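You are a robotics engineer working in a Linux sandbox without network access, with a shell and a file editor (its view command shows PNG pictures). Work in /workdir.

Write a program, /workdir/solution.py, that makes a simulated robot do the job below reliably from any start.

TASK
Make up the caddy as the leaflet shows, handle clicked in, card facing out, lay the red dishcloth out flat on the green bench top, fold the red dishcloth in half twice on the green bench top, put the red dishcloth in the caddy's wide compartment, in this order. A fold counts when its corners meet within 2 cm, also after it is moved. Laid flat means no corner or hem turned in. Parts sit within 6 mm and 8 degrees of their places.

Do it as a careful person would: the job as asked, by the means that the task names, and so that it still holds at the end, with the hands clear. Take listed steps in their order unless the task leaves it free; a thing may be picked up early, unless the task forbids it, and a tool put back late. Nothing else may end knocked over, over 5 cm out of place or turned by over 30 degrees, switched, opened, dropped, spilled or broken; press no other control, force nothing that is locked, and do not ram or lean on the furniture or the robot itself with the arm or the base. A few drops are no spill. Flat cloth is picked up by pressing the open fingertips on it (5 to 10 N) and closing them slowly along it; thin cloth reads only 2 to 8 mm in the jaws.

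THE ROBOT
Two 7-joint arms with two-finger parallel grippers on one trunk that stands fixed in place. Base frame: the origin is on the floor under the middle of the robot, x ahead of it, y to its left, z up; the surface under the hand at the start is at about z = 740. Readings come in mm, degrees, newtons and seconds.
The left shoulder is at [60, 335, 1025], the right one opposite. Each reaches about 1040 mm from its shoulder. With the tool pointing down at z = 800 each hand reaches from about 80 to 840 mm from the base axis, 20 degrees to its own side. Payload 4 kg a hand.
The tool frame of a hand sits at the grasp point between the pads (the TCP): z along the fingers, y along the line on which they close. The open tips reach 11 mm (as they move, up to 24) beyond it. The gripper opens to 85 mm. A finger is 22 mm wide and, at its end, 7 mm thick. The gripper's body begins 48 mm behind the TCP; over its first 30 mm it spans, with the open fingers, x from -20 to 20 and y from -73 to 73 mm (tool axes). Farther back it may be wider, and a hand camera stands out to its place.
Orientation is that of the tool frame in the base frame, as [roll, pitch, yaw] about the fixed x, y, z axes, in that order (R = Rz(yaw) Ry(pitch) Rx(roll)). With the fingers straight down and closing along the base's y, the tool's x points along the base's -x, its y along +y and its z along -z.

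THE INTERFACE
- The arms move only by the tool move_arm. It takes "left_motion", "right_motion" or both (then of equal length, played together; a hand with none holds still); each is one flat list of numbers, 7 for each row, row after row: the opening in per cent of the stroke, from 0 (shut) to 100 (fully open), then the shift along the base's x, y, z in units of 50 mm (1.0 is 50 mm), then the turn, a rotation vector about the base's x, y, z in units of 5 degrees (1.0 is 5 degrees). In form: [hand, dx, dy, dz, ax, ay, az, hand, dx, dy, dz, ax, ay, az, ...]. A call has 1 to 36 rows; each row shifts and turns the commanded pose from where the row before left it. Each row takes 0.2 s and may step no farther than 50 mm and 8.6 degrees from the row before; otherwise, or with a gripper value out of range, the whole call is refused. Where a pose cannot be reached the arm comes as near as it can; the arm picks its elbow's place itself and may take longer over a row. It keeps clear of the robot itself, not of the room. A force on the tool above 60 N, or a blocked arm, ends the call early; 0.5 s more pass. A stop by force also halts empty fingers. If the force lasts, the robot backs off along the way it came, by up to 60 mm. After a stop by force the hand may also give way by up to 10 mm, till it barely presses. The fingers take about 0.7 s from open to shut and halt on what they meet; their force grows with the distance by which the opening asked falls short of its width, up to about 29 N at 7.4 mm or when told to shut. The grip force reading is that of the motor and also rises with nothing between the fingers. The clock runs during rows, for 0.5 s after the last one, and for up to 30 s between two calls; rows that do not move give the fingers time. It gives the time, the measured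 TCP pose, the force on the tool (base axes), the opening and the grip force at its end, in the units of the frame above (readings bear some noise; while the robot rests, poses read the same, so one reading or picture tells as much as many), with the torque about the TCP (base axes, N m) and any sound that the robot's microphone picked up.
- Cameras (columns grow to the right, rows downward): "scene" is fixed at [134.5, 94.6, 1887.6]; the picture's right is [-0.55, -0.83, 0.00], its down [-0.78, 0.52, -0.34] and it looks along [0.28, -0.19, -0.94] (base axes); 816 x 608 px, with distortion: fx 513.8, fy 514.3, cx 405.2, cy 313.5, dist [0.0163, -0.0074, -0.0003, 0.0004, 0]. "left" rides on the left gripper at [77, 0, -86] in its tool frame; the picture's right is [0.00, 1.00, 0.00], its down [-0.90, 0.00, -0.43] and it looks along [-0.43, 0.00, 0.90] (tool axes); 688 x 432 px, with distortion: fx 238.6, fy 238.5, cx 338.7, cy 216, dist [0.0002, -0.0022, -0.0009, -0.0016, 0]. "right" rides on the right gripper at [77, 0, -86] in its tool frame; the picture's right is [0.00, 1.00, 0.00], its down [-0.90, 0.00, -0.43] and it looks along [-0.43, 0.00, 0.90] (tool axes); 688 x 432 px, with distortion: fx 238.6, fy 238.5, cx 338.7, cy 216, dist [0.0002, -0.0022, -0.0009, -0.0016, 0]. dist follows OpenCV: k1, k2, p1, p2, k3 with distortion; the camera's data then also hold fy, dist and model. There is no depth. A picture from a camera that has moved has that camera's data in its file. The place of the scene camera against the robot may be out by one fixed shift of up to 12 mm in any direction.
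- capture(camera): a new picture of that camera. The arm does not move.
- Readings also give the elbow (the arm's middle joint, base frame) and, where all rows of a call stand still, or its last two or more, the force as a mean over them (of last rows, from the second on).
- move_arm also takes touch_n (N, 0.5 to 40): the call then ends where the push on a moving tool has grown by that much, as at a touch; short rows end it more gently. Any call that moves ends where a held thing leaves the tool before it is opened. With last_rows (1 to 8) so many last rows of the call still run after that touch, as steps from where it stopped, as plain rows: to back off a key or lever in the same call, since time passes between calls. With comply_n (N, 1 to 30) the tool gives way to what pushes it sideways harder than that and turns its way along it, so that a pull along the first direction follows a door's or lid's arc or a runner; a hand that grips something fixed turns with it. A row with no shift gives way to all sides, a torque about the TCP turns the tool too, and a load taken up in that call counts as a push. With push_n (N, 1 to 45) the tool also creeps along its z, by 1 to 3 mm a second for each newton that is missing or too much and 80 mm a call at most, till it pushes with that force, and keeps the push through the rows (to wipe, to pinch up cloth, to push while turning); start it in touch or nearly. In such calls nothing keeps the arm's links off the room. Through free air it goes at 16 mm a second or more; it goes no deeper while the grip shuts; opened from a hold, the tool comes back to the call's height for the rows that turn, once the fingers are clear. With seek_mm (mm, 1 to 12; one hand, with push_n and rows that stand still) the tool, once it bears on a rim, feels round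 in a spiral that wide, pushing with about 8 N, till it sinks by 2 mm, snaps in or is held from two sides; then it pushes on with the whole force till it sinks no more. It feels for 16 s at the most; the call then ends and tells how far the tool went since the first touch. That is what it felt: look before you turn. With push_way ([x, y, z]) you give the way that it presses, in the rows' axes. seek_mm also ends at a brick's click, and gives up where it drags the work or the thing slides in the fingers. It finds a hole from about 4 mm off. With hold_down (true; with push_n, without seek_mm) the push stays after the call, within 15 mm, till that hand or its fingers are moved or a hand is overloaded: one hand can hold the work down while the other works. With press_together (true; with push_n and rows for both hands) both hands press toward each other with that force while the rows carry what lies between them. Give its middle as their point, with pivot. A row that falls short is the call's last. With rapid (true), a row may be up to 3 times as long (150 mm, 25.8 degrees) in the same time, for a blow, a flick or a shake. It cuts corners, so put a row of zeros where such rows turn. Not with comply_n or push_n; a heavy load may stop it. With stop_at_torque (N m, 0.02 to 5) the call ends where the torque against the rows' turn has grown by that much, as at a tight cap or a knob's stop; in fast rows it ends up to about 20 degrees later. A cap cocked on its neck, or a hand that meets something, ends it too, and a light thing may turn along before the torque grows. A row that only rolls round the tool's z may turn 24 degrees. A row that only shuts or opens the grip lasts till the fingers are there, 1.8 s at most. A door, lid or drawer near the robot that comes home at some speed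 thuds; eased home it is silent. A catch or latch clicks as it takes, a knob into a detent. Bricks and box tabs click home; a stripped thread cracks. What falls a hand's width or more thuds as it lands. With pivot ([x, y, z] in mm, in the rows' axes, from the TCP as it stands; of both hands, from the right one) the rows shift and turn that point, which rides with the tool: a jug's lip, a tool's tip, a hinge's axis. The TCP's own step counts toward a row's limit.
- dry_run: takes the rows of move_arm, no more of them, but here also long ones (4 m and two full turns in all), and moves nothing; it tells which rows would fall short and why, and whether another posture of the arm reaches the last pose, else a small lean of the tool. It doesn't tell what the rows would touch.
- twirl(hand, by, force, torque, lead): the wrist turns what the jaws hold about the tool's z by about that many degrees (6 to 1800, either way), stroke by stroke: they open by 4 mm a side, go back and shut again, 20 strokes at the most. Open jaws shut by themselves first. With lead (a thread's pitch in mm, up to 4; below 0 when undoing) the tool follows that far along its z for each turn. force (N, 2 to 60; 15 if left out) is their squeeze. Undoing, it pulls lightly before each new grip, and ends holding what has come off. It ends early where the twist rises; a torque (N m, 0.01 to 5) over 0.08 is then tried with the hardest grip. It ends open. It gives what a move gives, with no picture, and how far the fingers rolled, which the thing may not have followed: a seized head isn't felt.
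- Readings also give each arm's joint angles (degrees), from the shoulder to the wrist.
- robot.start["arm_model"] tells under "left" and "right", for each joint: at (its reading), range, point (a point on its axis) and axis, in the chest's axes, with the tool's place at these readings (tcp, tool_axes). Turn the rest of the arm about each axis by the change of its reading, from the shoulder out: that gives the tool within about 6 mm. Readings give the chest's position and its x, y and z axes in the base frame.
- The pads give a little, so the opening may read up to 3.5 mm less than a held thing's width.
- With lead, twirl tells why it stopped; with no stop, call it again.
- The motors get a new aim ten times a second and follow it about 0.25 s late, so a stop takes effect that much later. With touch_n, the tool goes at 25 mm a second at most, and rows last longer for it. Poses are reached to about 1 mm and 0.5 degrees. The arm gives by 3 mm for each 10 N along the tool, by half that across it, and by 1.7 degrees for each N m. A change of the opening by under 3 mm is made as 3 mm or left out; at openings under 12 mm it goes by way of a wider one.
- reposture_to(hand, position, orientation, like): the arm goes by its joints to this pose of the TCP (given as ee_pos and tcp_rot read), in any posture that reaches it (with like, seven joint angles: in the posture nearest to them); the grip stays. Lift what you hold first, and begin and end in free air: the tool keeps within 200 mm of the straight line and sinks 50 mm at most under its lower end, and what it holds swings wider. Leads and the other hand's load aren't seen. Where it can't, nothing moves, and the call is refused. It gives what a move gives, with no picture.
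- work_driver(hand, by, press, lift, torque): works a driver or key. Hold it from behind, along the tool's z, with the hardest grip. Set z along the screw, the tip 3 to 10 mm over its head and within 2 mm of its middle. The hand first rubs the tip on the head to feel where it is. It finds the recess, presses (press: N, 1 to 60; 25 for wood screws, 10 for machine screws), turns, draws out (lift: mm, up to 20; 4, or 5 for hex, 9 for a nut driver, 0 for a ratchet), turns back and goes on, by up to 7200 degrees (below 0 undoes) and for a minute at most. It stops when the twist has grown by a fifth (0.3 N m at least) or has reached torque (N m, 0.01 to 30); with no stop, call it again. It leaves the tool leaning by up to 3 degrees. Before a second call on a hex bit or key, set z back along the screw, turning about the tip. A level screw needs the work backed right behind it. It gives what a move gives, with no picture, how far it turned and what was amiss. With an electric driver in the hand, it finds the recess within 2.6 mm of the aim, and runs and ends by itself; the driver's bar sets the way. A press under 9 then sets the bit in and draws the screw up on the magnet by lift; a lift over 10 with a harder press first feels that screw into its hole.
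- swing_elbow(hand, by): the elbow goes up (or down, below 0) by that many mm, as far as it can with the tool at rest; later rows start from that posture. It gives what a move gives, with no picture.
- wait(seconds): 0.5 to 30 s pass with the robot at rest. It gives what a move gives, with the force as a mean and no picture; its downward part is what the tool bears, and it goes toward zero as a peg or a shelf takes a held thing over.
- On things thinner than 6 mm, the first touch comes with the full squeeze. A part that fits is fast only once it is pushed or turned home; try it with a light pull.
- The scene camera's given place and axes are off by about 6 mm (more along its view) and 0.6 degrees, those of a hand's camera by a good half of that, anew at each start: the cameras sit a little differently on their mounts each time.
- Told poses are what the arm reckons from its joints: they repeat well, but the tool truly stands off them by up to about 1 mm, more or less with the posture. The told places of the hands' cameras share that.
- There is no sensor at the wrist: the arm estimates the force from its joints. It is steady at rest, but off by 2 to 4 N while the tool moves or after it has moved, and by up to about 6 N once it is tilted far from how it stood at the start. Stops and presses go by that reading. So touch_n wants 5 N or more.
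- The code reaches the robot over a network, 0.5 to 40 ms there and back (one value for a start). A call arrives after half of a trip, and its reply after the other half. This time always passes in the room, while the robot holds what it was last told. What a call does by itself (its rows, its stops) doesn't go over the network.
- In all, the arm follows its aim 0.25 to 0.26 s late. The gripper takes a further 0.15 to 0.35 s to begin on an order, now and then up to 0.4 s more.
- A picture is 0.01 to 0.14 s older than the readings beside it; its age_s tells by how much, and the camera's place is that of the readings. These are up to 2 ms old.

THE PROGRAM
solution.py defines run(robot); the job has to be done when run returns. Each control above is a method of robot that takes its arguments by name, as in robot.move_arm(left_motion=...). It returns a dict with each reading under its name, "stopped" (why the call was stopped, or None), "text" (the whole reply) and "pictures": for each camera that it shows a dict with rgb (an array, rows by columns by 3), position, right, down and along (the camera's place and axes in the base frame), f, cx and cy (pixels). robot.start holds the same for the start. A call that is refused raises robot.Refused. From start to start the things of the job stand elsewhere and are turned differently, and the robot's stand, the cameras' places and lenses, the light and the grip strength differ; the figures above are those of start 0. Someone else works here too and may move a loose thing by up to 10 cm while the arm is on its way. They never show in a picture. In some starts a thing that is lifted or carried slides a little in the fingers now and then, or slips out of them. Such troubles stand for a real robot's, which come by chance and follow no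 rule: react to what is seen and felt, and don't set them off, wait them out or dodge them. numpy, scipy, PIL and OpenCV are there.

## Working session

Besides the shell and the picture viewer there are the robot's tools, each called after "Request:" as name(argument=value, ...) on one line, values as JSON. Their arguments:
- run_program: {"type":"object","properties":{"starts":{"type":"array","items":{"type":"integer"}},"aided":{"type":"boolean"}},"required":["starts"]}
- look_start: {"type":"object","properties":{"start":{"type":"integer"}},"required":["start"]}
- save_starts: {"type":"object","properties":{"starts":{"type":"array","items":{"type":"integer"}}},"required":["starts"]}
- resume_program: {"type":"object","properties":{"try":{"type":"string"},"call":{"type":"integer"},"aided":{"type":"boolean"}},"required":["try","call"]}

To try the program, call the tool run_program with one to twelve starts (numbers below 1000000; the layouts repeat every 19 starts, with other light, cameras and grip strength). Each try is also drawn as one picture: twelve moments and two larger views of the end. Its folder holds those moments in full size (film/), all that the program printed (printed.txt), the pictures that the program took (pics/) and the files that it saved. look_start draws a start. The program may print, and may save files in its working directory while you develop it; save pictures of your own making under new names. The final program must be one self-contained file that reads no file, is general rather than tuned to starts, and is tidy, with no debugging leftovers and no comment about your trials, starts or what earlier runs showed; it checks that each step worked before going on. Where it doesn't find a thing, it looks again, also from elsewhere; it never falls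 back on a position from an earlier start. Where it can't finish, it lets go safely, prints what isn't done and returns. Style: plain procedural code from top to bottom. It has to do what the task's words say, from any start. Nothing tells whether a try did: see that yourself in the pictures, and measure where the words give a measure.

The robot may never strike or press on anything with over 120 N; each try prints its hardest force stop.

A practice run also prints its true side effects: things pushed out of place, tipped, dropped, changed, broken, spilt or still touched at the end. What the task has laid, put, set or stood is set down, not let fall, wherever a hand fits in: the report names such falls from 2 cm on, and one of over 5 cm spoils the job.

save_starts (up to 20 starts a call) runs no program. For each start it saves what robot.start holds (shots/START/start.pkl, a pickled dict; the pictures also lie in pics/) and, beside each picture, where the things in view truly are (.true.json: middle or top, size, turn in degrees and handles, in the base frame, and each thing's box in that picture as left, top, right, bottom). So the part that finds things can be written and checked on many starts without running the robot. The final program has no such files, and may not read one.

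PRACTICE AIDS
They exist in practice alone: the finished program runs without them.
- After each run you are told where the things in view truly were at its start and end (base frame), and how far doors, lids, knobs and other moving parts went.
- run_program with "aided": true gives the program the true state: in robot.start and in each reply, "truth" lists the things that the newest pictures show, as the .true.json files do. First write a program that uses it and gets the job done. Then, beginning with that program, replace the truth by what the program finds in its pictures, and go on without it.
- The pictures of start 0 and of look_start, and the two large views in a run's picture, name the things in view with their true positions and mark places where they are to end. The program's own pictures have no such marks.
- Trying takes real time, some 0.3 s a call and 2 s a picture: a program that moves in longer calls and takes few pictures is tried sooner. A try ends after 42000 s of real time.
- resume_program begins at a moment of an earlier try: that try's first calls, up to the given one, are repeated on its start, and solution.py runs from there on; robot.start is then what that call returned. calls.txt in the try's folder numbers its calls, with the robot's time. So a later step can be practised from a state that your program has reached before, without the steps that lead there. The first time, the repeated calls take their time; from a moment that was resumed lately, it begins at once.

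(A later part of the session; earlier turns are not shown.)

Request:
run_program(starts=[67,68,69,70,71,72,73,74,75,76,77,78], aided=true)

```text
start 67: the program ran to its end; ended at 1069 s after 552 calls; force stops 0; side effects: none; picture: runs/056_start67/film.png
truly, at the start (base frame, mm): teal caddy middle [525.0, -181.0, 760.0], turned -88.0 degrees; white caddy insert middle [493.0, 390.0, 771.0], turned -6.0 degrees; dish gel bottle middle [401.0, 473.0, 810.0], turned -96.0 degrees; scouring powder tub middle [393.0, 401.0, 796.0], turned -96.0 degrees; pot brush middle [385.0, 329.0, 790.0], turned -96.0 degrees; combo price card middle [332.0, 458.0, 773.0], turned -96.0 degrees; green scouring pad middle [319.0, 347.0, 771.0], turned -96.0 degrees; teal caddy handle middle [557.0, 384.0, 811.0], turned -6.0 degrees; red dishcloth middle [491.0, 35.0, 760.0], its own corners [[448.0, 84.0, 741.0], [418.0, -29.0, 769.0], [491.0, -79.0, 772.0], [585.0, 81.0, 741.0]], 30% lying open; green bench top top [670.0, 65.0, 740.0], turned 90.0 degrees; caddy's wide compartment top [515.0, -232.0, 744.0], turned -88.0 degrees; caddy parts tray middle [443.0, 396.0, 755.0], turned -96.0 degrees
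truly, at the end (base frame, mm): teal caddy middle [437.0, -392.0, 760.0], turned 0.0 degrees; white caddy insert middle [329.0, -402.0, 769.0], turned -1.0 degrees; dish gel bottle middle [320.0, -464.0, 808.0], turned -1.0 degrees; scouring powder tub middle [322.0, -402.0, 794.0], turned -1.0 degrees; pot brush middle [325.0, -339.0, 788.0], turned -1.0 degrees; combo price card middle [486.0, -512.0, 779.0], turned 0.0 degrees; green scouring pad middle [486.0, -285.0, 777.0], turned 0.0 degrees; teal caddy handle middle [379.0, -404.0, 809.0], turned 0.0 degrees; red dishcloth middle [381.0, 25.0, 744.0], its own corners [[286.0, -35.0, 741.0], [314.0, -37.0, 744.0], [330.0, -47.0, 748.0], [302.0, -46.0, 741.0]], 30% lying open; green bench top top [670.0, 65.0, 740.0], turned 90.0 degrees; caddy's wide compartment top [487.0, -404.0, 744.0], turned 0.0 degrees; caddy parts tray middle [444.0, 396.0, 755.0], turned -96.0 degrees; yellow t-shirt middle [798.0, 459.0, 772.0], its own corners (two of the hem, then the upper outer ends) [[719.0, 455.0, 741.0], [791.0, 463.0, 741.0], [847.0, 361.0, 741.0], [743.0, 536.0, 741.0]], the middle of its top edge [882.0, 436.0, 745.0], 20% lying open

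start 68: the program ran to its end; ended at 111 s after 64 calls; force stops 0; side effects: none; picture: runs/056_start68/film.png
truly, at the start (base frame, mm): teal caddy middle [415.0, -249.0, 760.0], turned 99.0 degrees; white caddy insert middle [442.0, 445.0, 771.0], turned -4.0 degrees; dish gel bottle middle [348.0, 524.0, 810.0], turned -94.0 degrees; scouring powder tub middle [342.0, 452.0, 796.0], turned -94.0 degrees; pot brush middle [337.0, 380.0, 790.0], turned -94.0 degrees; combo price card middle [279.0, 507.0, 773.0], turned -94.0 degrees; green scouring pad middle [270.0, 395.0, 771.0], turned -94.0 degrees; teal caddy handle middle [507.0, 441.0, 811.0], turned -4.0 degrees; red dishcloth middle [465.0, 91.0, 758.0], its own corners [[431.0, 136.0, 741.0], [393.0, 15.0, 742.0], [457.0, 11.0, 785.0], [554.0, 151.0, 741.0]], 30% lying open; green bench top top [620.0, 115.0, 740.0], turned 90.0 degrees; caddy's wide compartment top [419.0, -198.0, 744.0], turned 99.0 degrees; caddy leaflet middle [706.0, 162.0, 873.0], turned -95.0 degrees; caddy parts tray middle [392.0, 449.0, 755.0], turned -94.0 degrees
truly, at the end (base frame, mm): teal caddy middle [350.0, -298.0, 760.0], turned 99.0 degrees; white caddy insert middle [442.0, 445.0, 771.0], turned -4.0 degrees; dish gel bottle middle [348.0, 524.0, 810.0], turned -94.0 degrees; scouring powder tub middle [342.0, 452.0, 796.0], turned -94.0 degrees; pot brush middle [337.0, 380.0, 790.0], turned -94.0 degrees; combo price card middle [279.0, 507.0, 773.0], turned -94.0 degrees; green scouring pad middle [270.0, 395.0, 771.0], turned -94.0 degrees; teal caddy handle middle [507.0, 441.0, 811.0], turned -4.0 degrees; red dishcloth middle [465.0, 91.0, 758.0], its own corners [[431.0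, 136.0, 741.0], [393.0, 15.0, 742.0], [457.0, 11.0, 785.0], [554.0, 151.0, 741.0]], 30% lying open; green bench top top [620.0, 115.0, 740.0], turned 90.0 degrees; caddy's wide compartment top [354.0, -247.0, 744.0], turned 99.0 degrees; caddy parts tray middle [392.0, 449.0, 755.0], turned -94.0 degrees; caddy leaflet middle [706.0, 162.0, 873.0], turned -95.0 degrees; yellow t-shirt middle [748.0, 510.0, 772.0], its own corners (two of the hem, then the upper outer ends) [[669.0, 505.0, 741.0], [741.0, 513.0, 741.0], [797.0, 411.0, 741.0], [693.0, 587.0, 741.0]], the middle of its top edge [832.0, 487.0, 745.0], 20% lying open

start 69: the program ran to its end; ended at 1434 s after 697 calls; force stops 0; side effects: none; picture: runs/056_start69/film.png
truly, at the start (base frame, mm): teal caddy middle [444.0, -85.0, 760.0], turned 73.0 degrees; white caddy insert middle [439.0, 502.0, 771.0], turned 6.0 degrees; dish gel bottle middle [332.0, 563.0, 810.0], turned -84.0 degrees; scouring powder tub middle [340.0, 492.0, 796.0], turned -84.0 degrees; pot brush middle [347.0, 420.0, 790.0], turned -84.0 degrees; combo price card middle [268.0, 535.0, 773.0], turned -84.0 degrees; green scouring pad middle [278.0, 423.0, 771.0], turned -84.0 degrees; teal caddy handle middle [504.0, 509.0, 811.0], turned 6.0 degrees; red dishcloth middle [528.0, 168.0, 758.0], its own corners [[497.0, 221.0, 741.0], [464.0, 87.0, 745.0], [496.0, 63.0, 766.0], [634.0, 224.0, 741.0]], 32% lying open; green bench top top [620.0, 165.0, 740.0], turned 90.0 degrees; caddy's wide compartment top [470.0, -40.0, 744.0], turned 73.0 degrees; caddy parts tray middle [389.0, 497.0, 755.0], turned -84.0 degrees; caddy leaflet middle [784.0, 92.0, 873.0], turned -94.0 degrees
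truly, at the end (base frame, mm): teal caddy middle [390.0, -294.0, 760.0], turned 0.0 degrees; white caddy insert middle [282.0, -303.0, 769.0], turned 0.0 degrees; dish gel bottle middle [275.0, -365.0, 808.0], turned 0.0 degrees; scouring powder tub middle [276.0, -305.0, 794.0], turned 1.0 degrees; pot brush middle [276.0, -241.0, 788.0], turned 1.0 degrees; combo price card middle [440.0, -415.0, 779.0], turned 0.0 degrees; green scouring pad middle [440.0, -186.0, 777.0], turned 0.0 degrees; teal caddy handle middle [332.0, -306.0, 809.0], turned 0.0 degrees; red dishcloth middle [374.0, 24.0, 745.0], its own corners [[282.0, -7.0, 748.0], [308.0, -30.0, 742.0], [307.0, -54.0, 745.0], [299.0, -50.0, 741.0]], 28% lying open; green bench top top [620.0, 165.0, 740.0], turned 90.0 degrees; caddy's wide compartment top [440.0, -306.0, 744.0], turned 0.0 degrees; caddy parts tray middle [390.0, 497.0, 755.0], turned -84.0 degrees; yellow t-shirt middle [748.0, 559.0, 772.0], its own corners (two of the hem, then the upper outer ends) [[669.0, 555.0, 741.0], [741.0, 563.0, 741.0], [797.0, 461.0, 741.0], [693.0, 636.0, 741.0]], the middle of its top edge [832.0, 536.0, 745.0], 20% lying open; caddy leaflet middle [784.0, 92.0, 873.0], turned -94.0 degrees

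start 70: the program ran to its end; ended at 678 s after 358 calls; force stops 0; side effects: none; picture: runs/056_start70/film.png
truly, at the start (base frame, mm): teal caddy middle [419.0, -128.0, 760.0], turned -13.0 degrees; white caddy insert middle [460.0, 405.0, 771.0], turned 3.0 degrees; dish gel bottle middle [357.0, 473.0, 810.0], turned -87.0 degrees; scouring powder tub middle [360.0, 401.0, 796.0], turned -87.0 degrees; pot brush middle [363.0, 329.0, 790.0], turned -87.0 degrees; combo price card middle [291.0, 447.0, 773.0], turned -87.0 degrees; green scouring pad middle [295.0, 336.0, 771.0], turned -87.0 degrees; teal caddy handle middle [525.0, 408.0, 811.0], turned 3.0 degrees; red dishcloth middle [513.0, 39.0, 761.0], its own corners [[477.0, 107.0, 741.0], [423.0, -9.0, 767.0], [518.0, -74.0, 799.0], [606.0, 53.0, 741.0]], 30% lying open; green bench top top [620.0, 65.0, 740.0], turned 90.0 degrees; caddy's wide compartment top [465.0, -151.0, 744.0], turned -13.0 degrees; caddy parts tray middle [410.0, 403.0, 755.0], turned -87.0 degrees
truly, at the end (base frame, mm): teal caddy middle [385.0, -264.0, 760.0], turned -180.0 degrees; white caddy insert middle [494.0, -250.0, 769.0], turned -179.0 degrees; dish gel bottle middle [500.0, -186.0, 808.0], turned -178.0 degrees; scouring powder tub middle [500.0, -248.0, 794.0], turned -178.0 degrees; pot brush middle [503.0, -313.0, 788.0], turned -178.0 degrees; combo price card middle [333.0, -143.0, 779.0], turned -180.0 degrees; green scouring pad middle [337.0, -374.0, 777.0], turned -180.0 degrees; teal caddy handle middle [443.0, -252.0, 809.0], turned -180.0 degrees; red dishcloth middle [336.0, -261.0, 749.0], its own corners [[275.0, -339.0, 751.0], [277.0, -338.0, 745.0],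 [278.0, -337.0, 747.0], [277.0, -338.0, 749.0]], 25% lying open; green bench top top [620.0, 65.0, 740.0], turned 90.0 degrees; caddy's wide compartment top [335.0, -253.0, 744.0], turned -180.0 degrees; caddy parts tray middle [410.0, 403.0, 755.0], turned -87.0 degrees; yellow t-shirt middle [748.0, 460.0, 772.0], its own corners (two of the hem, then the upper outer ends) [[669.0, 455.0, 741.0], [741.0, 463.0, 741.0], [797.0, 361.0, 741.0], [693.0, 537.0, 741.0]], the middle of its top edge [832.0, 437.0, 745.0], 20% lying open

start 71: the program ran to its end; ended at 1253 s after 609 calls; force stops 0; side effects: none; picture: runs/056_start71/film.png
truly, at the start (base frame, mm): teal caddy middle [471.0, -188.0, 760.0], turned 79.0 degrees; white caddy insert middle [448.0, 383.0, 771.0], turned 1.0 degrees; dish gel bottle middle [346.0, 453.0, 810.0], turned -89.0 degrees; scouring powder tub middle [348.0, 381.0, 796.0], turned -89.0 degrees; pot brush middle [349.0, 309.0, 790.0], turned -89.0 degrees; combo price card middle [279.0, 429.0, 773.0], turned -89.0 degrees; green scouring pad middle [281.0, 317.0, 771.0], turned -89.0 degrees; teal caddy handle middle [513.0, 385.0, 811.0], turned 1.0 degrees; red dishcloth middle [473.0, 61.0, 757.0], its own corners [[427.0, 140.0, 741.0], [391.0, -12.0, 743.0], [466.0, -30.0, 784.0], [556.0, 111.0, 741.0]], 32% lying open; green bench top top [620.0, 65.0, 740.0], turned 90.0 degrees; caddy's wide compartment top [492.0, -141.0, 744.0], turned 79.0 degrees; caddy leaflet middle [789.0, 90.0, 873.0], turned -75.0 degrees; caddy parts tray middle [398.0, 382.0, 755.0], turned -89.0 degrees; yellow t-shirt middle [748.0, 460.0, 772.0], its own corners (two of the hem, then the upper outer ends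) [[669.0, 455.0, 741.0], [741.0, 463.0, 741.0], [797.0, 361.0, 741.0], [693.0, 537.0, 741.0]], the middle of its top edge [832.0, 437.0, 745.0], 20% lying open
truly, at the end (base frame, mm): teal caddy middle [384.0, -395.0, 760.0], turned 0.0 degrees; white caddy insert middle [275.0, -408.0, 769.0], turned -1.0 degrees; dish gel bottle middle [269.0, -474.0, 808.0], turned 0.0 degrees; scouring powder tub middle [268.0, -406.0, 794.0], turned -1.0 degrees; pot brush middle [270.0, -343.0, 788.0], turned -1.0 degrees; combo price card middle [434.0, -516.0, 779.0], turned 0.0 degrees; green scouring pad middle [435.0, -288.0, 777.0], turned 0.0 degrees; teal caddy handle middle [326.0, -406.0, 809.0], turned 0.0 degrees; red dishcloth middle [429.0, -1.0, 743.0], its own corners [[276.0, -144.0, 745.0], [565.0, -140.0, 756.0], [570.0, 147.0, 744.0], [299.0, 142.0, 745.0]], 95% lying open; green bench top top [620.0, 65.0, 740.0], turned 90.0 degrees; caddy's wide compartment top [434.0, -407.0, 744.0], turned 0.0 degrees; caddy parts tray middle [399.0, 382.0, 755.0], turned -89.0 degrees; yellow t-shirt middle [748.0, 460.0, 772.0], its own corners (two of the hem, then the upper outer ends) [[669.0, 455.0, 741.0], [741.0, 463.0, 741.0], [797.0, 361.0, 741.0], [693.0, 537.0, 741.0]], the middle of its top edge [832.0, 437.0, 745.0], 20% lying open; caddy leaflet middle [789.0, 90.0, 873.0], turned -75.0 degrees

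start 72: the program ran to its end; ended at 603 s after 308 calls; force stops 0; side effects: none; picture: runs/056_start72/film.png
truly, at the start (base frame, mm): teal caddy middle [420.0, -199.0, 760.0], turned 102.0 degrees; white caddy insert middle [455.0, 371.0, 771.0], turned -3.0 degrees; dish gel bottle middle [359.0, 448.0, 810.0], turned -93.0 degrees; scouring powder tub middle [355.0, 376.0, 796.0], turned -93.0 degrees; pot brush middle [351.0, 305.0, 790.0], turned -93.0 degrees; combo price card middle [291.0, 430.0, 773.0], turned -93.0 degrees; green scouring pad middle [283.0, 318.0, 771.0], turned -93.0 degrees; teal caddy handle middle [520.0, 367.0, 811.0], turned -3.0 degrees; red dishcloth middle [491.0, 92.0, 762.0], its own corners [[458.0, 169.0, 741.0], [433.0, 48.0, 755.0], [454.0, 23.0, 748.0], [578.0, 89.0, 741.0]], 23% lying open; green bench top top [620.0, 65.0, 740.0], turned 90.0 degrees; caddy's wide compartment top [421.0, -147.0, 744.0], turned 102.0 degrees; caddy leaflet middle [765.0, 73.0, 873.0], turned -94.0 degrees; caddy parts tray middle [405.0, 373.0, 755.0], turned -93.0 degrees
truly, at the end (base frame, mm): teal caddy middle [390.0, -267.0, 760.0], turned 180.0 degrees; white caddy insert middle [499.0, -254.0, 769.0], turned -179.0 degrees; dish gel bottle middle [505.0, -191.0, 808.0], turned -180.0 degrees; scouring powder tub middle [505.0, -253.0, 794.0], turned -179.0 degrees; pot brush middle [506.0, -318.0, 788.0], turned -179.0 degrees; combo price card middle [338.0, -146.0, 779.0], turned 180.0 degrees; green scouring pad middle [341.0, -375.0, 777.0], turned 180.0 degrees; teal caddy handle middle [448.0, -256.0, 809.0], turned -180.0 degrees; red dishcloth middle [334.0, -259.0, 749.0], its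 own corners [[277.0, -336.0, 750.0], [266.0, -328.0, 745.0], [264.0, -331.0, 746.0], [262.0, -329.0, 748.0]], 25% lying open; caddy's wide compartment top [340.0, -256.0, 744.0], turned 180.0 degrees; caddy parts tray middle [406.0, 373.0, 755.0], turned -94.0 degrees; yellow t-shirt middle [748.0, 460.0, 772.0], its own corners (two of the hem, then the upper outer ends) [[669.0, 455.0, 741.0], [741.0, 463.0, 741.0], [797.0, 361.0, 741.0], [693.0, 537.0, 741.0]], the middle of its top edge [832.0, 437.0, 745.0], 20% lying open

start 73: the program ran to its end; ended at 1307 s after 635 calls; force stops 0; side effects: none; picture: runs/056_start73/film.png
truly, at the start (base frame, mm): teal caddy middle [463.0, -302.0, 760.0], turned 116.0 degrees; white caddy insert middle [448.0, 264.0, 771.0], turned -6.0 degrees; dish gel bottle middle [356.0, 346.0, 810.0], turned -96.0 degrees; scouring powder tub middle [348.0, 274.0, 796.0], turned -96.0 degrees; pot brush middle [341.0, 203.0, 790.0], turned -96.0 degrees; combo price card middle [287.0, 331.0, 773.0], turned -96.0 degrees; green scouring pad middle [274.0, 219.0, 771.0], turned -96.0 degrees; teal caddy handle middle [513.0, 257.0, 811.0], turned -6.0 degrees; red dishcloth middle [478.0, -45.0, 761.0], its own corners [[448.0, 7.0, 742.0], [398.0, -116.0, 769.0], [455.0, -144.0, 782.0], [570.0, 6.0, 741.0]], 30% lying open; green bench top top [620.0, -35.0, 740.0], turned 90.0 degrees; caddy's wide compartment top [451.0, -253.0, 744.0], turned 116.0 degrees; caddy parts tray middle [398.0, 269.0, 755.0], turned -96.0 degrees; caddy leaflet middle [815.0, -28.0, 873.0], turned -95.0 degrees
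truly, at the end (base frame, mm): teal caddy middle [387.0, -448.0, 760.0], turned 0.0 degrees; white caddy insert middle [277.0, -461.0, 769.0], turned 0.0 degrees; dish gel bottle middle [273.0, -527.0, 808.0], turned 0.0 degrees; scouring powder tub middle [270.0, -463.0, 794.0], turned 4.0 degrees; pot brush middle [269.0, -399.0, 788.0], turned 4.0 degrees; combo price card middle [438.0, -568.0, 779.0], turned 0.0 degrees; green scouring pad middle [437.0, -340.0, 777.0], turned -1.0 degrees; teal caddy handle middle [329.0, -459.0, 809.0], turned 0.0 degrees; red dishcloth middle [372.0, 30.0, 749.0], its own corners [[415.0, 18.0, 741.0], [309.0, -44.0, 741.0], [297.0, -40.0, 741.0], [275.0, -3.0, 741.0]], 27% lying open; green bench top top [620.0, -35.0, 740.0], turned 90.0 degrees; caddy's wide compartment top [437.0, -460.0, 744.0], turned 0.0 degrees; caddy parts tray middle [400.0, 269.0, 755.0], turned -96.0 degrees; yellow t-shirt middle [748.0, 359.0, 772.0], its own corners (two of the hem, then the upper outer ends) [[669.0, 355.0, 741.0], [741.0, 363.0, 741.0], [797.0, 261.0, 741.0], [693.0, 436.0, 741.0]], the middle of its top edge [832.0, 336.0, 745.0], 20% lying open

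start 74: the program ran to its end; ended at 694 s after 370 calls; force stops 0; side effects: none; picture: runs/056_start74/film.png
truly, at the start (base frame, mm): teal caddy middle [468.0, -230.0, 760.0], turned 26.0 degrees; white caddy insert middle [454.0, 393.0, 771.0], turned 6.0 degrees; dish gel bottle middle [347.0, 455.0, 810.0], turned -84.0 degrees; scouring powder tub middle [354.0, 383.0, 796.0], turned -84.0 degrees; pot brush middle [361.0, 311.0, 790.0], turned -84.0 degrees; combo price card middle [282.0, 426.0, 773.0], turned -84.0 degrees; green scouring pad middle [293.0, 315.0, 771.0], turned -84.0 degrees; teal caddy handle middle [518.0, 399.0, 811.0], turned 6.0 degrees; red dishcloth middle [444.0, 137.0, 759.0], its own corners [[398.0, 201.0, 741.0], [389.0, 75.0, 761.0], [433.0, 73.0, 778.0], [538.0, 185.0, 741.0]], 29% lying open; green bench top top [620.0, 65.0, 740.0], turned 90.0 degrees; caddy's wide compartment top [518.0, -219.0, 744.0], turned 26.0 degrees; caddy leaflet middle [812.0, 9.0, 873.0], turned -80.0 degrees; caddy parts tray middle [404.0, 388.0, 755.0], turned -84.0 degrees
truly, at the end (base frame, mm): teal caddy middle [382.0, -265.0, 760.0], turned -180.0 degrees; white caddy insert middle [491.0, -254.0, 769.0], turned 180.0 degrees; dish gel bottle middle [499.0, -190.0, 808.0], turned 176.0 degrees; scouring powder tub middle [498.0, -255.0, 794.0], turned 176.0 degrees; pot brush middle [497.0, -318.0, 788.0], turned -180.0 degrees; combo price card middle [330.0, -144.0, 779.0], turned -180.0 degrees; green scouring pad middle [332.0, -373.0, 777.0], turned -179.0 degrees; teal caddy handle middle [440.0, -254.0, 809.0], turned -180.0 degrees; red dishcloth middle [321.0, -258.0, 749.0], its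 own corners [[264.0, -338.0, 749.0], [252.0, -326.0, 745.0], [253.0, -327.0, 746.0], [252.0, -328.0, 748.0]], 25% lying open; green bench top top [620.0, 65.0, 740.0], turned 90.0 degrees; caddy's wide compartment top [332.0, -254.0, 744.0], turned -180.0 degrees; caddy parts tray middle [405.0, 388.0, 755.0], turned -84.0 degrees; yellow t-shirt middle [748.0, 460.0, 772.0], its own corners (two of the hem, then the upper outer ends) [[669.0, 455.0, 741.0], [741.0, 463.0, 741.0], [797.0, 361.0, 741.0], [693.0, 537.0, 741.0]], the middle of its top edge [832.0, 437.0, 745.0], 20% lying open

start 75: the program ran to its end; ended at 1019 s after 503 calls; force stops 0; side effects: none; picture: runs/056_start75/film.png
truly, at the start (base frame, mm): teal caddy middle [441.0, -238.0, 760.0], turned -124.0 degrees; white caddy insert middle [454.0, 391.0, 771.0], turned -1.0 degrees; dish gel bottle middle [355.0, 465.0, 810.0], turned -91.0 degrees; scouring powder tub middle [354.0, 393.0, 796.0], turned -91.0 degrees; pot brush middle [352.0, 321.0, 790.0], turned -91.0 degrees; combo price card middle [287.0, 445.0, 773.0], turned -91.0 degrees; green scouring pad middle [284.0, 333.0, 771.0], turned -91.0 degrees; teal caddy handle middle [519.0, 390.0, 811.0], turned -1.0 degrees; red dishcloth middle [473.0, 18.0, 755.0], its own corners [[418.0, 80.0, 741.0], [413.0, -44.0, 778.0], [559.0, -108.0, 741.0], [544.0, 72.0, 741.0]], 38% lying open; green bench top top [620.0, 65.0, 740.0], turned 90.0 degrees; caddy's wide compartment top [404.0, -273.0, 744.0], turned -124.0 degrees; caddy parts tray middle [404.0, 392.0, 755.0], turned -91.0 degrees; caddy leaflet middle [777.0, 26.0, 873.0], turned -85.0 degrees
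truly, at the end (base frame, mm): teal caddy middle [390.0, -390.0, 760.0], turned 0.0 degrees; white caddy insert middle [282.0, -402.0, 769.0], turned 0.0 degrees; dish gel bottle middle [277.0, -465.0, 808.0], turned 0.0 degrees; scouring powder tub middle [277.0, -401.0, 794.0], turned 0.0 degrees; pot brush middle [277.0, -338.0, 788.0], turned 1.0 degrees; combo price card middle [442.0, -510.0, 779.0], turned 0.0 degrees; green scouring pad middle [441.0, -281.0, 777.0], turned 1.0 degrees; teal caddy handle middle [332.0, -401.0, 809.0], turned 0.0 degrees; red dishcloth middle [369.0, 36.0, 747.0], its own corners [[277.0, 53.0, 741.0], [271.0, 11.0, 741.0], [308.0, -49.0, 742.0], [310.0, -35.0, 743.0]], 29% lying open; green bench top top [620.0, 65.0, 740.0], turned 90.0 degrees; caddy's wide compartment top [440.0, -402.0, 744.0], turned 0.0 degrees; caddy parts tray middle [404.0, 392.0, 755.0], turned -91.0 degrees; yellow t-shirt middle [748.0, 460.0, 772.0], its own corners (two of the hem, then the upper outer ends) [[669.0, 455.0, 741.0], [741.0, 463.0, 741.0], [797.0, 361.0, 741.0], [693.0, 537.0, 741.0]], the middle of its top edge [832.0, 437.0, 745.0], 20% lying open; caddy leaflet middle [777.0, 26.0, 873.0], turned -85.0 degrees

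start 76: the program ran to its end; ended at 987 s after 493 calls; force stops 0; side effects: none; picture: runs/056_start76/film.png
truly, at the start (base frame, mm): teal caddy middle [429.0, -233.0, 760.0], turned -129.0 degrees; white caddy insert middle [435.0, 285.0, 771.0], turned -4.0 degrees; dish gel bottle middle [341.0, 364.0, 810.0], turned -94.0 degrees; scouring powder tub middle [336.0, 293.0, 796.0], turned -94.0 degrees; pot brush middle [330.0, 221.0, 790.0], turned -94.0 degrees; combo price card middle [273.0, 348.0, 773.0], turned -94.0 degrees; green scouring pad middle [263.0, 236.0, 771.0], turned -94.0 degrees; teal caddy handle middle [500.0, 280.0, 811.0], turned -4.0 degrees; red dishcloth middle [490.0, -12.0, 760.0], its own corners [[465.0, 60.0, 741.0], [405.0, -28.0, 786.0], [488.0, -119.0, 772.0], [592.0, 7.0, 741.0]], 28% lying open; green bench top top [620.0, -35.0, 740.0], turned 90.0 degrees; caddy's wide compartment top [389.0, -264.0, 744.0], turned -129.0 degrees; caddy leaflet middle [772.0, -89.0, 873.0], turned -80.0 degrees; caddy parts tray middle [386.0, 289.0, 755.0], turned -94.0 degrees; yellow t-shirt middle [748.0, 360.0, 772.0], its own corners (two of the hem, then the upper outer ends) [[669.0, 355.0, 741.0], [741.0, 363.0, 741.0], [797.0, 261.0, 741.0], [693.0, 437.0, 741.0]], the middle of its top edge [832.0, 337.0, 745.0], 20% lying open
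truly, at the end (base frame, mm): teal caddy middle [384.0, -447.0, 760.0], turned 0.0 degrees; white caddy insert middle [274.0, -459.0, 769.0], turned -1.0 degrees; dish gel bottle middle [266.0, -521.0, 808.0], turned -1.0 degrees; scouring powder tub middle [268.0, -459.0, 794.0], turned -1.0 degrees; pot brush middle [270.0, -394.0, 788.0], turned -2.0 degrees; combo price card middle [433.0, -567.0, 779.0], turned 0.0 degrees; green scouring pad middle [435.0, -338.0, 777.0], turned -1.0 degrees; teal caddy handle middle [326.0, -458.0, 809.0], turned 0.0 degrees; red dishcloth middle [364.0, 24.0, 745.0], its own corners [[299.0, -59.0, 741.0], [301.0, -39.0, 741.0], [299.0, -41.0, 743.0], [267.0, -24.0, 741.0]], 30% lying open; green bench top top [620.0, -35.0, 740.0], turned 90.0 degrees; caddy's wide compartment top [434.0, -458.0, 744.0], turned 0.0 degrees; caddy parts tray middle [386.0, 289.0, 755.0], turned -94.0 degrees; yellow t-shirt middle [748.0, 360.0, 772.0], its own corners (two of the hem, then the upper outer ends) [[669.0, 355.0, 741.0], [741.0, 363.0, 741.0], [797.0, 261.0, 741.0], [693.0, 437.0, 741.0]], the middle of its top edge [832.0, 337.0, 745.0], 20% lying open; caddy leaflet middle [772.0, -89.0, 873.0], turned -80.0 degrees

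start 77: the program ran to its end; ended at 1281 s after 635 calls; force stops 0; side effects: none; picture: runs/056_start77/film.png
truly, at the start (base frame, mm): teal caddy middle [415.0, -329.0, 760.0], turned -100.0 degrees; white caddy insert middle [430.0, 270.0, 771.0], turned 0.0 degrees; dish gel bottle middle [329.0, 342.0, 810.0], turned -90.0 degrees; scouring powder tub middle [330.0, 270.0, 796.0], turned -90.0 degrees; pot brush middle [330.0, 198.0, 790.0], turned -90.0 degrees; combo price card middle [262.0, 320.0, 773.0], turned -90.0 degrees; green scouring pad middle [262.0, 208.0, 771.0], turned -90.0 degrees; teal caddy handle middle [495.0, 271.0, 811.0], turned 0.0 degrees; red dishcloth middle [467.0, 36.0, 757.0], its own corners [[432.0, 108.0, 742.0], [371.0, -2.0, 750.0], [437.0, -30.0, 765.0], [591.0, 84.0, 741.0]], 32% lying open; green bench top top [620.0, -35.0, 740.0], turned 90.0 degrees; caddy's wide compartment top [395.0, -377.0, 744.0], turned -100.0 degrees; caddy leaflet middle [739.0, -46.0, 873.0], turned -105.0 degrees; caddy parts tray middle [380.0, 270.0, 755.0], turned -90.0 degrees; yellow t-shirt middle [748.0, 360.0, 772.0], its own corners (two of the hem, then the upper outer ends) [[669.0, 355.0, 741.0], [741.0, 363.0, 741.0], [797.0, 261.0, 741.0], [693.0, 437.0, 741.0]], the middle of its top edge [832.0, 337.0, 745.0], 20% lying open
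truly, at the end (base frame, mm): teal caddy middle [387.0, -449.0, 760.0], turned -1.0 degrees; white caddy insert middle [276.0, -459.0, 769.0], turned -1.0 degrees; dish gel bottle middle [268.0, -522.0, 808.0], turned -1.0 degrees; scouring powder tub middle [270.0, -459.0, 794.0], turned -8.0 degrees; pot brush middle [271.0, -396.0, 788.0], turned -8.0 degrees; combo price card middle [434.0, -570.0, 779.0], turned -1.0 degrees; green scouring pad middle [438.0, -341.0, 777.0], turned -1.0 degrees; teal caddy handle middle [329.0, -459.0, 809.0], turned -1.0 degrees; red dishcloth middle [369.0, 25.0, 745.0], its own corners [[277.0, -18.0, 745.0], [308.0, -39.0, 745.0], [311.0, -58.0, 753.0], [303.0, -50.0, 742.0]], 28% lying open; green bench top top [620.0, -35.0, 740.0], turned 90.0 degrees; caddy's wide compartment top [437.0, -461.0, 744.0], turned -1.0 degrees; caddy parts tray middle [381.0, 270.0, 755.0], turned -90.0 degrees; yellow t-shirt middle [748.0, 360.0, 772.0], its own corners (two of the hem, then the upper outer ends) [[669.0, 355.0, 741.0], [741.0, 363.0, 741.0], [797.0, 261.0, 741.0], [693.0, 437.0, 741.0]], the middle of its top edge [832.0, 337.0, 745.0], 20% lying open; caddy leaflet middle [740.0, -46.0, 873.0], turned -105.0 degrees

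start 78: the program ran to its end; ended at 704 s after 352 calls; force stops 0; side effects: none; picture: runs/056_start78/film.png
truly, at the start (base frame, mm): teal caddy middle [476.0, -231.0, 760.0], turned 64.0 degrees; white caddy insert middle [504.0, 369.0, 771.0], turned -7.0 degrees; dish gel bottle middle [414.0, 452.0, 810.0], turned -97.0 degrees; scouring powder tub middle [405.0, 381.0, 796.0], turned -97.0 degrees; pot brush middle [396.0, 309.0, 790.0], turned -97.0 degrees; combo price card middle [344.0, 439.0, 773.0], turned -97.0 degrees; green scouring pad middle [330.0, 327.0, 771.0], turned -97.0 degrees; teal caddy handle middle [569.0, 361.0, 811.0], turned -7.0 degrees; red dishcloth middle [535.0, 90.0, 758.0], its own corners [[517.0, 162.0, 742.0], [449.0, 34.0, 742.0], [506.0, 12.0, 761.0], [630.0, 117.0, 741.0]], 27% lying open; green bench top top [670.0, 65.0, 740.0], turned 90.0 degrees; caddy's wide compartment top [509.0, -191.0, 744.0], turned 64.0 degrees; caddy parts tray middle [455.0, 375.0, 755.0], turned -97.0 degrees; caddy leaflet middle [844.0, 75.0, 873.0], turned -96.0 degrees
truly, at the end (base frame, mm): teal caddy middle [438.0, -269.0, 760.0], turned -180.0 degrees; white caddy insert middle [548.0, -259.0, 769.0], turned 180.0 degrees; dish gel bottle middle [556.0, -195.0, 808.0], turned 180.0 degrees; scouring powder tub middle [554.0, -259.0, 794.0], turned 180.0 degrees; pot brush middle [553.0, -322.0, 788.0], turned -180.0 degrees; combo price card middle [388.0, -149.0, 779.0], turned -180.0 degrees; green scouring pad middle [388.0, -377.0, 777.0], turned 180.0 degrees; teal caddy handle middle [496.0, -258.0, 809.0], turned -180.0 degrees; red dishcloth middle [381.0, -261.0, 749.0], its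 own corners [[313.0, -335.0, 748.0], [313.0, -331.0, 747.0], [314.0, -331.0, 745.0], [328.0, -338.0, 750.0]], 26% lying open; green bench top top [670.0, 65.0, 740.0], turned 90.0 degrees; caddy's wide compartment top [388.0, -258.0, 744.0], turned -180.0 degrees; caddy parts tray middle [456.0, 375.0, 755.0], turned -97.0 degrees; yellow t-shirt middle [798.0, 460.0, 772.0], its own corners (two of the hem, then the upper outer ends) [[719.0, 455.0, 741.0], [791.0, 463.0, 741.0], [847.0, 361.0, 741.0], [743.0, 537.0, 741.0]], the middle of its top edge [882.0, 437.0, 745.0], 20% lying open
```

```bash
cd /workdir; for f in runs/056_start*/log.txt; do echo "== $f"; grep -A1 -E "FOLDED|SETBACK|Stopped" $f | grep -vE "^--|juts|see:|spot|hem|flat" | cut -c1-150 | awk '/FOLDED/{printf "%s", $0; getline; sub(/^\[[^]]*\] +cloth/,""); sub(/ open.*/,""); print; next} !/corners do not meet|      cloth/{print}' ; done; tail -22 runs/056_start68/log.txt | cut -c1-170
```

```text
== runs/056_start67/log.txt
[285 511.9] FOLDED [152.4 305.4] 1.06 jut 6.9 336,152,4 333,-145,4 331,-150,1 333,148,1 d [297, 6, 298, 5, 302, 293]
[309 558.2] FOLDED [159.8 164.6] 1.15 jut 19.3 321,-48,8 323,-56,1 316,-65,2 321,-47,4 d [10, 11, 18, 4, 18, 9]
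[393 736.3] FOLDED [152.6 305.2] 1.05 jut 4.3 334,-152,2 334,-145,1 336,152,1 337,143,3 d [7, 297, 9, 295, 304, 288]
[417 780.5] FOLDED [173.4 164.8] 1.22 jut 25.2 314,-35,1 313,-35,4 283,-34,1 312,-54,3 d [3, 30, 35, 19, 31, 19]
[520 1007.2] FOLDED [154. 300.] 1.06 jut 4.7 333,-153,1 332,143,1 333,145,3 335,-149,3 d [296, 3, 294, 4, 298, 292]
[544 1052.0] FOLDED [176.1 154.3] 1.21 jut 43.2 286,-35,1 314,-37,4 330,-47,8 302,-46,1 d [28, 19, 28, 19, 46, 15]
[552 1068.8] Stopped, as the dishcloth does not stay folded. Not done: folding it twice; putting it in the caddy.
[552 1068.8] PARTS {'insert': (array([-108. ,    1.7,   -1. ]), 0, [744.0, 794.0]), 'handle': (array([-58. ,  -0.3,   0. ]), 0, [744.0, 874.0]), 'brus
== runs/056_start68/log.txt
[64 110.8] PARTS {'insert': (array([ 719.6, -195.4, -103. ]), 0, [746.0, 796.0]), 'handle': (array([ 705.5, -259. , -103. ]), 0, [746.0, 876.0]), 'bru
== runs/056_start69/log.txt
[249 486.9] FOLDED [153.7 304. ] 1.08 jut 3.8 335,-121,3 335,-118,1 335,179,1 340,176,3 d [3, 297, 6, 297, 300, 294]
[273 533.6] FOLDED [199. 170.] 1.31 jut 0.0 313,-44,1 279,-5,1 251,6,1 297,-52,1 d [51, 30, 74, 17, 79, 50]
[497 1013.8] FOLDED [154.3 305.7] 1.06 jut 5.2 332,180,2 332,176,1 334,-121,1 337,-113,12 d [4, 297, 13, 293, 301, 289]
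[519 1054.4] FOLDED [171.9 157.9] 1.17 jut 21.6 291,-33,1 273,-8,5 274,-13,2 303,-40,1 d [31, 5, 39, 13, 26, 44]
[667 1376.9] FOLDED [153. 305.] 1.07 jut 6.1 336,-120,1 337,-118,6 336,177,7 333,174,1 d [5, 295, 7, 294, 297, 292]
[689 1418.0] FOLDED [164.3 176. ] 1.18 jut 25.3 282,-7,8 308,-30,2 307,-54,5 299,-50,1 d [35, 24, 9, 46, 53, 21]
[697 1434.0] Stopped, as the dishcloth does not stay folded. Not done: folding it twice; putting it in the caddy.
[697 1434.0] PARTS {'insert': (array([-108. ,    2.7,    0. ]), 0, [744.0, 794.0]), 'handle': (array([-58. ,  -0.3,   0. ]), 0, [744.0, 874.0]), 'brus
== runs/056_start70/log.txt
[304 561.1] FOLDED [154.4 309.2] 1.06 jut 15.0 337,150,2 338,-146,3 337,-155,1 335,139,1 d [296, 9, 294, 11, 305, 285]
[326 604.4] FOLDED [159. 157.] 1.13 jut 6.5 305,-51,6 311,-45,1 301,-40,3 304,-45,5 d [9, 11, 6, 6, 12, 8]
[343 645.3] FOLDED [156.9 158.4] 1.13 jut 6.5 305,-51,6 311,-45,1 301,-40,3 304,-45,5 d [9, 11, 6, 6, 12, 8]
[358 678.4] FOLDED [150.5 156.1] 1.06 jut 5.2 275,-339,11 277,-338,5 278,-337,7 277,-338,9 d [6, 2, 2, 3, 5, 4]
== runs/056_start71/log.txt
[323 631.8] FOLDED [153. 301.] 1.05 jut 2.5 335,-151,1 332,146,1 332,142,3 348,-147,3 d [297, 4, 289, 13, 293, 293]
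[345 673.9] FOLDED [159. 157.] 1.13 jut 13.8 305,-43,5 302,-42,6 313,-47,6 307,-39,1 d [3, 12, 11, 6, 9, 7]
[609 1253.5] PARTS {'insert': (array([-109. ,   -1.3,   -1. ]), 0, [744.0, 794.0]), 'handle': (array([-58. ,   0.7,   0. ]), 0, [744.0, 874.0]), 'brus
== runs/056_start72/log.txt
[254 490.3] FOLDED [152.9 304. ] 1.07 jut 6.6 335,151,3 336,-145,5 334,-146,4 334,151,1 d [296, 2, 297, 2, 297, 296]
[276 530.9] FOLDED [153.4 156.2] 1.08 jut 3.8 301,-49,5 308,-44,1 304,-45,2 299,-47,4 d [9, 4, 5, 3, 5, 9]
[293 569.7] FOLDED [154.2 155.8] 1.09 jut 3.8 301,-49,5 308,-44,1 304,-45,2 299,-47,4 d [9, 4, 5, 3, 5, 9]
[308 603.0] FOLDED [153.  155.1] 1.05 jut 12.2 277,-336,10 266,-328,5 264,-331,6 262,-329,8 d [14, 3, 3, 16, 14, 5]
== runs/056_start73/log.txt
[264 516.3] FOLDED [153.3 301.4] 1.06 jut 7.4 333,131,2 335,127,11 334,-167,2 335,-166,1 d [10, 294, 1, 297, 298, 293]
[288 561.6] FOLDED [150. 155.] 1.06 jut 6.6 301,-47,4 306,-50,15 313,-50,2 303,-42,1 d [12, 14, 12, 6, 12, 16]
[305 603.0] FOLDED [149.2 156. ] 1.06 jut 6.6 301,-47,4 306,-50,15 313,-50,2 303,-42,1 d [12, 14, 12, 6, 12, 16]
[320 636.0] FOLDED [147.2 164.1] 1.05 jut 20.8 264,-329,9 281,-333,16 254,-319,5 265,-324,6 d [18, 32, 12, 5, 14, 20]
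[455 925.4] FOLDED [154.2 300.4] 1.06 jut 6.6 332,128,3 346,-151,18 340,-163,12 331,125,1 d [279, 14, 288, 3, 291, 276]
[479 971.6] FOLDED [176.2 166.5] 1.24 jut 17.2 305,-34,10 298,-54,1 273,-32,1 301,-31,5 d [23, 33, 28, 7, 33, 23]
[603 1242.4] FOLDED [153.6 302.1] 1.07 jut 5.6 334,-164,15 334,122,3 333,131,1 337,-160,10 d [286, 9, 291, 7, 295, 282]
[627 1288.0] FOLDED [165.7 156.6] 1.11 jut 31.2 415,18,1 309,-44,1 297,-40,1 275,-3,1 d [122, 12, 43, 141, 131, 53]
[635 1306.8] Stopped, as the dishcloth does not stay folded. Not done: folding it twice; putting it in the caddy.
[635 1306.8] PARTS {'insert': (array([-110. ,   -1.3,    0. ]), 0, [744.0, 794.0]), 'handle': (array([-58. ,   0.7,   0. ]), 0, [744.0, 874.0]), 'brus
== runs/056_start74/log.txt
[314 576.7] FOLDED [153.4 304. ] 1.07 jut 7.3 334,152,3 333,-145,3 333,-145,1 336,150,1 d [297, 2, 295, 3, 297, 295]
[338 621.3] FOLDED [155.9 157.6] 1.12 jut 5.6 307,-53,5 311,-45,1 309,-46,2 305,-49,4 d [9, 2, 5, 4, 7, 7]
[355 659.2] FOLDED [155.9 157.5] 1.11 jut 5.6 307,-53,5 311,-45,1 309,-46,2 305,-49,4 d [9, 2, 5, 4, 7, 7]
[370 693.7] FOLDED [151.5 161.7] 1.09 jut 12.6 264,-338,9 252,-326,5 253,-327,6 252,-328,8 d [17, 1, 2, 15, 15, 3]
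== runs/056_start75/log.txt
[256 493.4] FOLDED [153.4 302.9] 1.06 jut 4.3 332,-150,3 332,-146,1 333,151,3 336,141,3 d [4, 297, 10, 291, 301, 287]
[278 536.6] FOLDED [171. 154.] 1.21 jut 5.6 322,-50,1 318,-48,2 284,-50,3 297,-50,3 d [4, 34, 13, 25, 38, 21]
[398 800.7] FOLDED [153. 298.] 1.05 jut 22.2 334,142,4 334,149,2 337,-147,2 363,-146,4 d [7, 296, 26, 289, 289, 296]
[473 962.8] FOLDED [153. 303.] 1.07 jut 7.3 333,-149,1 333,144,1 333,148,3 336,-144,3 d [293, 4, 292, 6, 297, 288]
[495 1003.1] FOLDED [178.5 168.4] 1.23 jut 1.2 277,53,1 271,11,1 308,-49,2 310,-35,3 d [42, 70, 14, 94, 106, 60]
[503 1019.2] Stopped, as the dishcloth does not stay folded. Not done: folding it twice; putting it in the caddy.
[503 1019.2] PARTS {'insert': (array([-108. ,   -0.3,    0. ]), 0, [744.0, 794.0]), 'handle': (array([-58. ,   0.7,   0. ]), 0, [744.0, 874.0]), 'brus
== runs/056_start76/log.txt
[251 482.2] FOLDED [153.7 303. ] 1.07 jut 5.2 333,-163,2 332,-157,1 331,139,1 336,134,3 d [6, 296, 7, 297, 302, 291]
[275 526.4] FOLDED [179.1 155.4] 1.24 jut 15.5 316,-46,1 302,-38,1 272,-41,1 288,-47,2 d [16, 30, 17, 28, 44, 16]
[372 737.8] FOLDED [153.6 306.3] 1.05 jut 4.2 334,139,5 333,134,5 338,-163,6 332,-154,3 d [5, 297, 11, 293, 302, 288]
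[396 784.8] FOLDED [169.5 154.9] 1.12 jut 8.2 275,-34,4 286,-31,3 312,-44,1 303,-39,1 d [11, 29, 10, 28, 38, 18]
[461 922.1] FOLDED [155.1 304.4] 1.06 jut 6.6 335,141,2 334,-157,3 330,-154,1 334,138,1 d [298, 5, 292, 3, 295, 295]
[485 969.0] FOLDED [178.7 168.1] 1.22 jut 30.2 299,-59,1 301,-39,1 299,-41,3 267,-24,1 d [20, 3, 36, 47, 18, 37]
[493 986.5] Stopped, as the dishcloth does not stay folded. Not done: folding it twice; putting it in the caddy.
[493 986.5] PARTS {'insert': (array([-110. ,   -0.8,   -1. ]), 0, [744.0, 794.0]), 'handle': (array([-58. ,   0.2,   0. ]), 0, [744.0, 874.0]), 'brush
== runs/056_start77/log.txt
[314 613.0] FOLDED [153.4 301.1] 1.06 jut 5.6 331,-161,1 331,133,1 336,133,3 335,-153,4 d [294, 5, 286, 9, 294, 286]
[338 658.3] FOLDED [168.2 153.5] 1.19 jut 34.2 287,-44,10 315,-46,4 319,-44,8 293,-41,7 d [28, 6, 26, 7, 32, 22]
[478 957.5] FOLDED [153.  304.2] 1.07 jut 6.9 333,-163,1 338,-161,3 339,133,15 338,130,1 d [5, 294, 14, 293, 296, 291]
[500 1003.1] FOLDED [164. 161.] 1.12 jut 24.4 281,-26,3 315,-47,1 312,-53,14 304,-47,3 d [40, 14, 14, 31, 42, 11]
[605 1222.1] FOLDED [153. 305.] 1.07 jut 7.8 332,-165,1 338,-156,3 336,132,16 337,128,1 d [11, 288, 15, 293, 297, 284]
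[627 1264.4] FOLDED [162.8 174. ] 1.15 jut 29.5 277,-18,5 308,-39,5 311,-58,13 303,-50,2 d [37, 20, 15, 41, 53, 12]
[635 1280.8] Stopped, as the dishcloth does not stay folded. Not done: folding it twice; putting it in the caddy.
[635 1280.8] PARTS {'insert': (array([-110.9,   -0.6,    0. ]), 0, [744.0, 794.0]), 'handle': (array([-57.9,   0.3,   0. ]), 0, [744.0, 874.0]), 'brus
== runs/056_start78/log.txt
[296 587.3] FOLDED [154.8 305.1] 1.09 jut 8.0 333,152,1 331,-144,1 336,-143,12 335,149,3 d [296, 12, 292, 4, 295, 293]
[320 631.0] FOLDED [159.9 157.3] 1.14 jut 9.7 314,-49,3 314,-46,1 323,-48,1 322,-51,4 d [3, 9, 4, 8, 9, 9]
[337 669.3] FOLDED [159.1 156.5] 1.13 jut 8.3 314,-49,3 314,-46,1 323,-48,1 322,-51,4 d [3, 9, 4, 8, 9, 9]
[352 703.8] FOLDED [151.2 161.5] 1.10 jut 14.8 313,-335,8 313,-331,7 314,-331,5 328,-338,10 d [4, 2, 16, 15, 5, 16]
[4 17.8] spot insert [439.1 443.1  -4.4] 1.00 [-2.9 -1.9 -0.4]
[6 24.1] spot caddy [ 425.8 -246.5   98.8] 1.00 [-0.8  0.8 -0.2]
[16 40.2] calibrate right [ 424.7 -248.7   98.6] 1.00 [ 1.8  1.7 -7.5 -0.1 -0.1  0.1] [-1.9 -1.4 -0.4]
[16 40.2] bench 221 -487
[16 40.2] heap [365.   8.] [574. 198.]
[18 45.0] spot caddy [ 424.6 -248.6   98.6] 1.00 [-2.  -1.3 -0.4]
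[21 55.5] caddy grip 0.0 [ 0.5  0.4 14.6 -0.1  0.  -0.1]
[26 61.0] spot caddy [ 344.5 -197.6  -81.5] 0.45 [-17.1  98.7 179.5]
[28 62.7] spot caddy [ 359.9 -297.3  -81.5] 0.81 [ -1.7  -1.  179.5]
[30 65.1] spot caddy [ 359.5 -297.5  -81.4] 0.80 [ -2.1  -1.2 179.6]
[33 70.9] caddy grip 0.0 [ 0.5 -0.8 -2.8  0.   0.2  0.1]
[38 75.7] spot caddy [ 344.4 -197.6  -81.4] 0.45 [-17.2  98.7 179.6]
[40 77.5] spot caddy [ 359.7 -297.1  -81.5] 0.81 [ -1.9  -0.8 179.5]
[42 79.8] spot caddy [ 359.9 -297.6  -81.4] 0.81 [ -1.7  -1.3 179.6]
[45 85.6] caddy grip 0.0 [-0.3 -0.7 -2.8 -0.1  0.1 -0.1]
[50 90.5] spot caddy [ 344.4 -197.7  -81.5] 0.43 [-17.2  98.6 179.5]
[52 92.2] spot caddy [ 359.8 -297.3  -81.5] 0.81 [ -1.8  -1.  179.5]
[54 94.6] spot caddy [ 360.  -297.4  -81.5] 0.79 [ -1.6  -1.1 179.5]
[57 100.3] caddy grip 0.0 [ 0.8 -0.  -2.3 -0.1  0.2  0.1]
[64 110.8] Stopped, as the caddy could not be moved. Not done: making up the caddy; laying the dishcloth out flat; folding it twice; putting it in the caddy.
[64 110.8] PARTS {'insert': (array([ 719.6, -195.4, -103. ]), 0, [746.0, 796.0]), 'handle': (array([ 705.5, -259. , -103. ]), 0, [746.0, 876.0]), 'brush': (array([671.8, 
```

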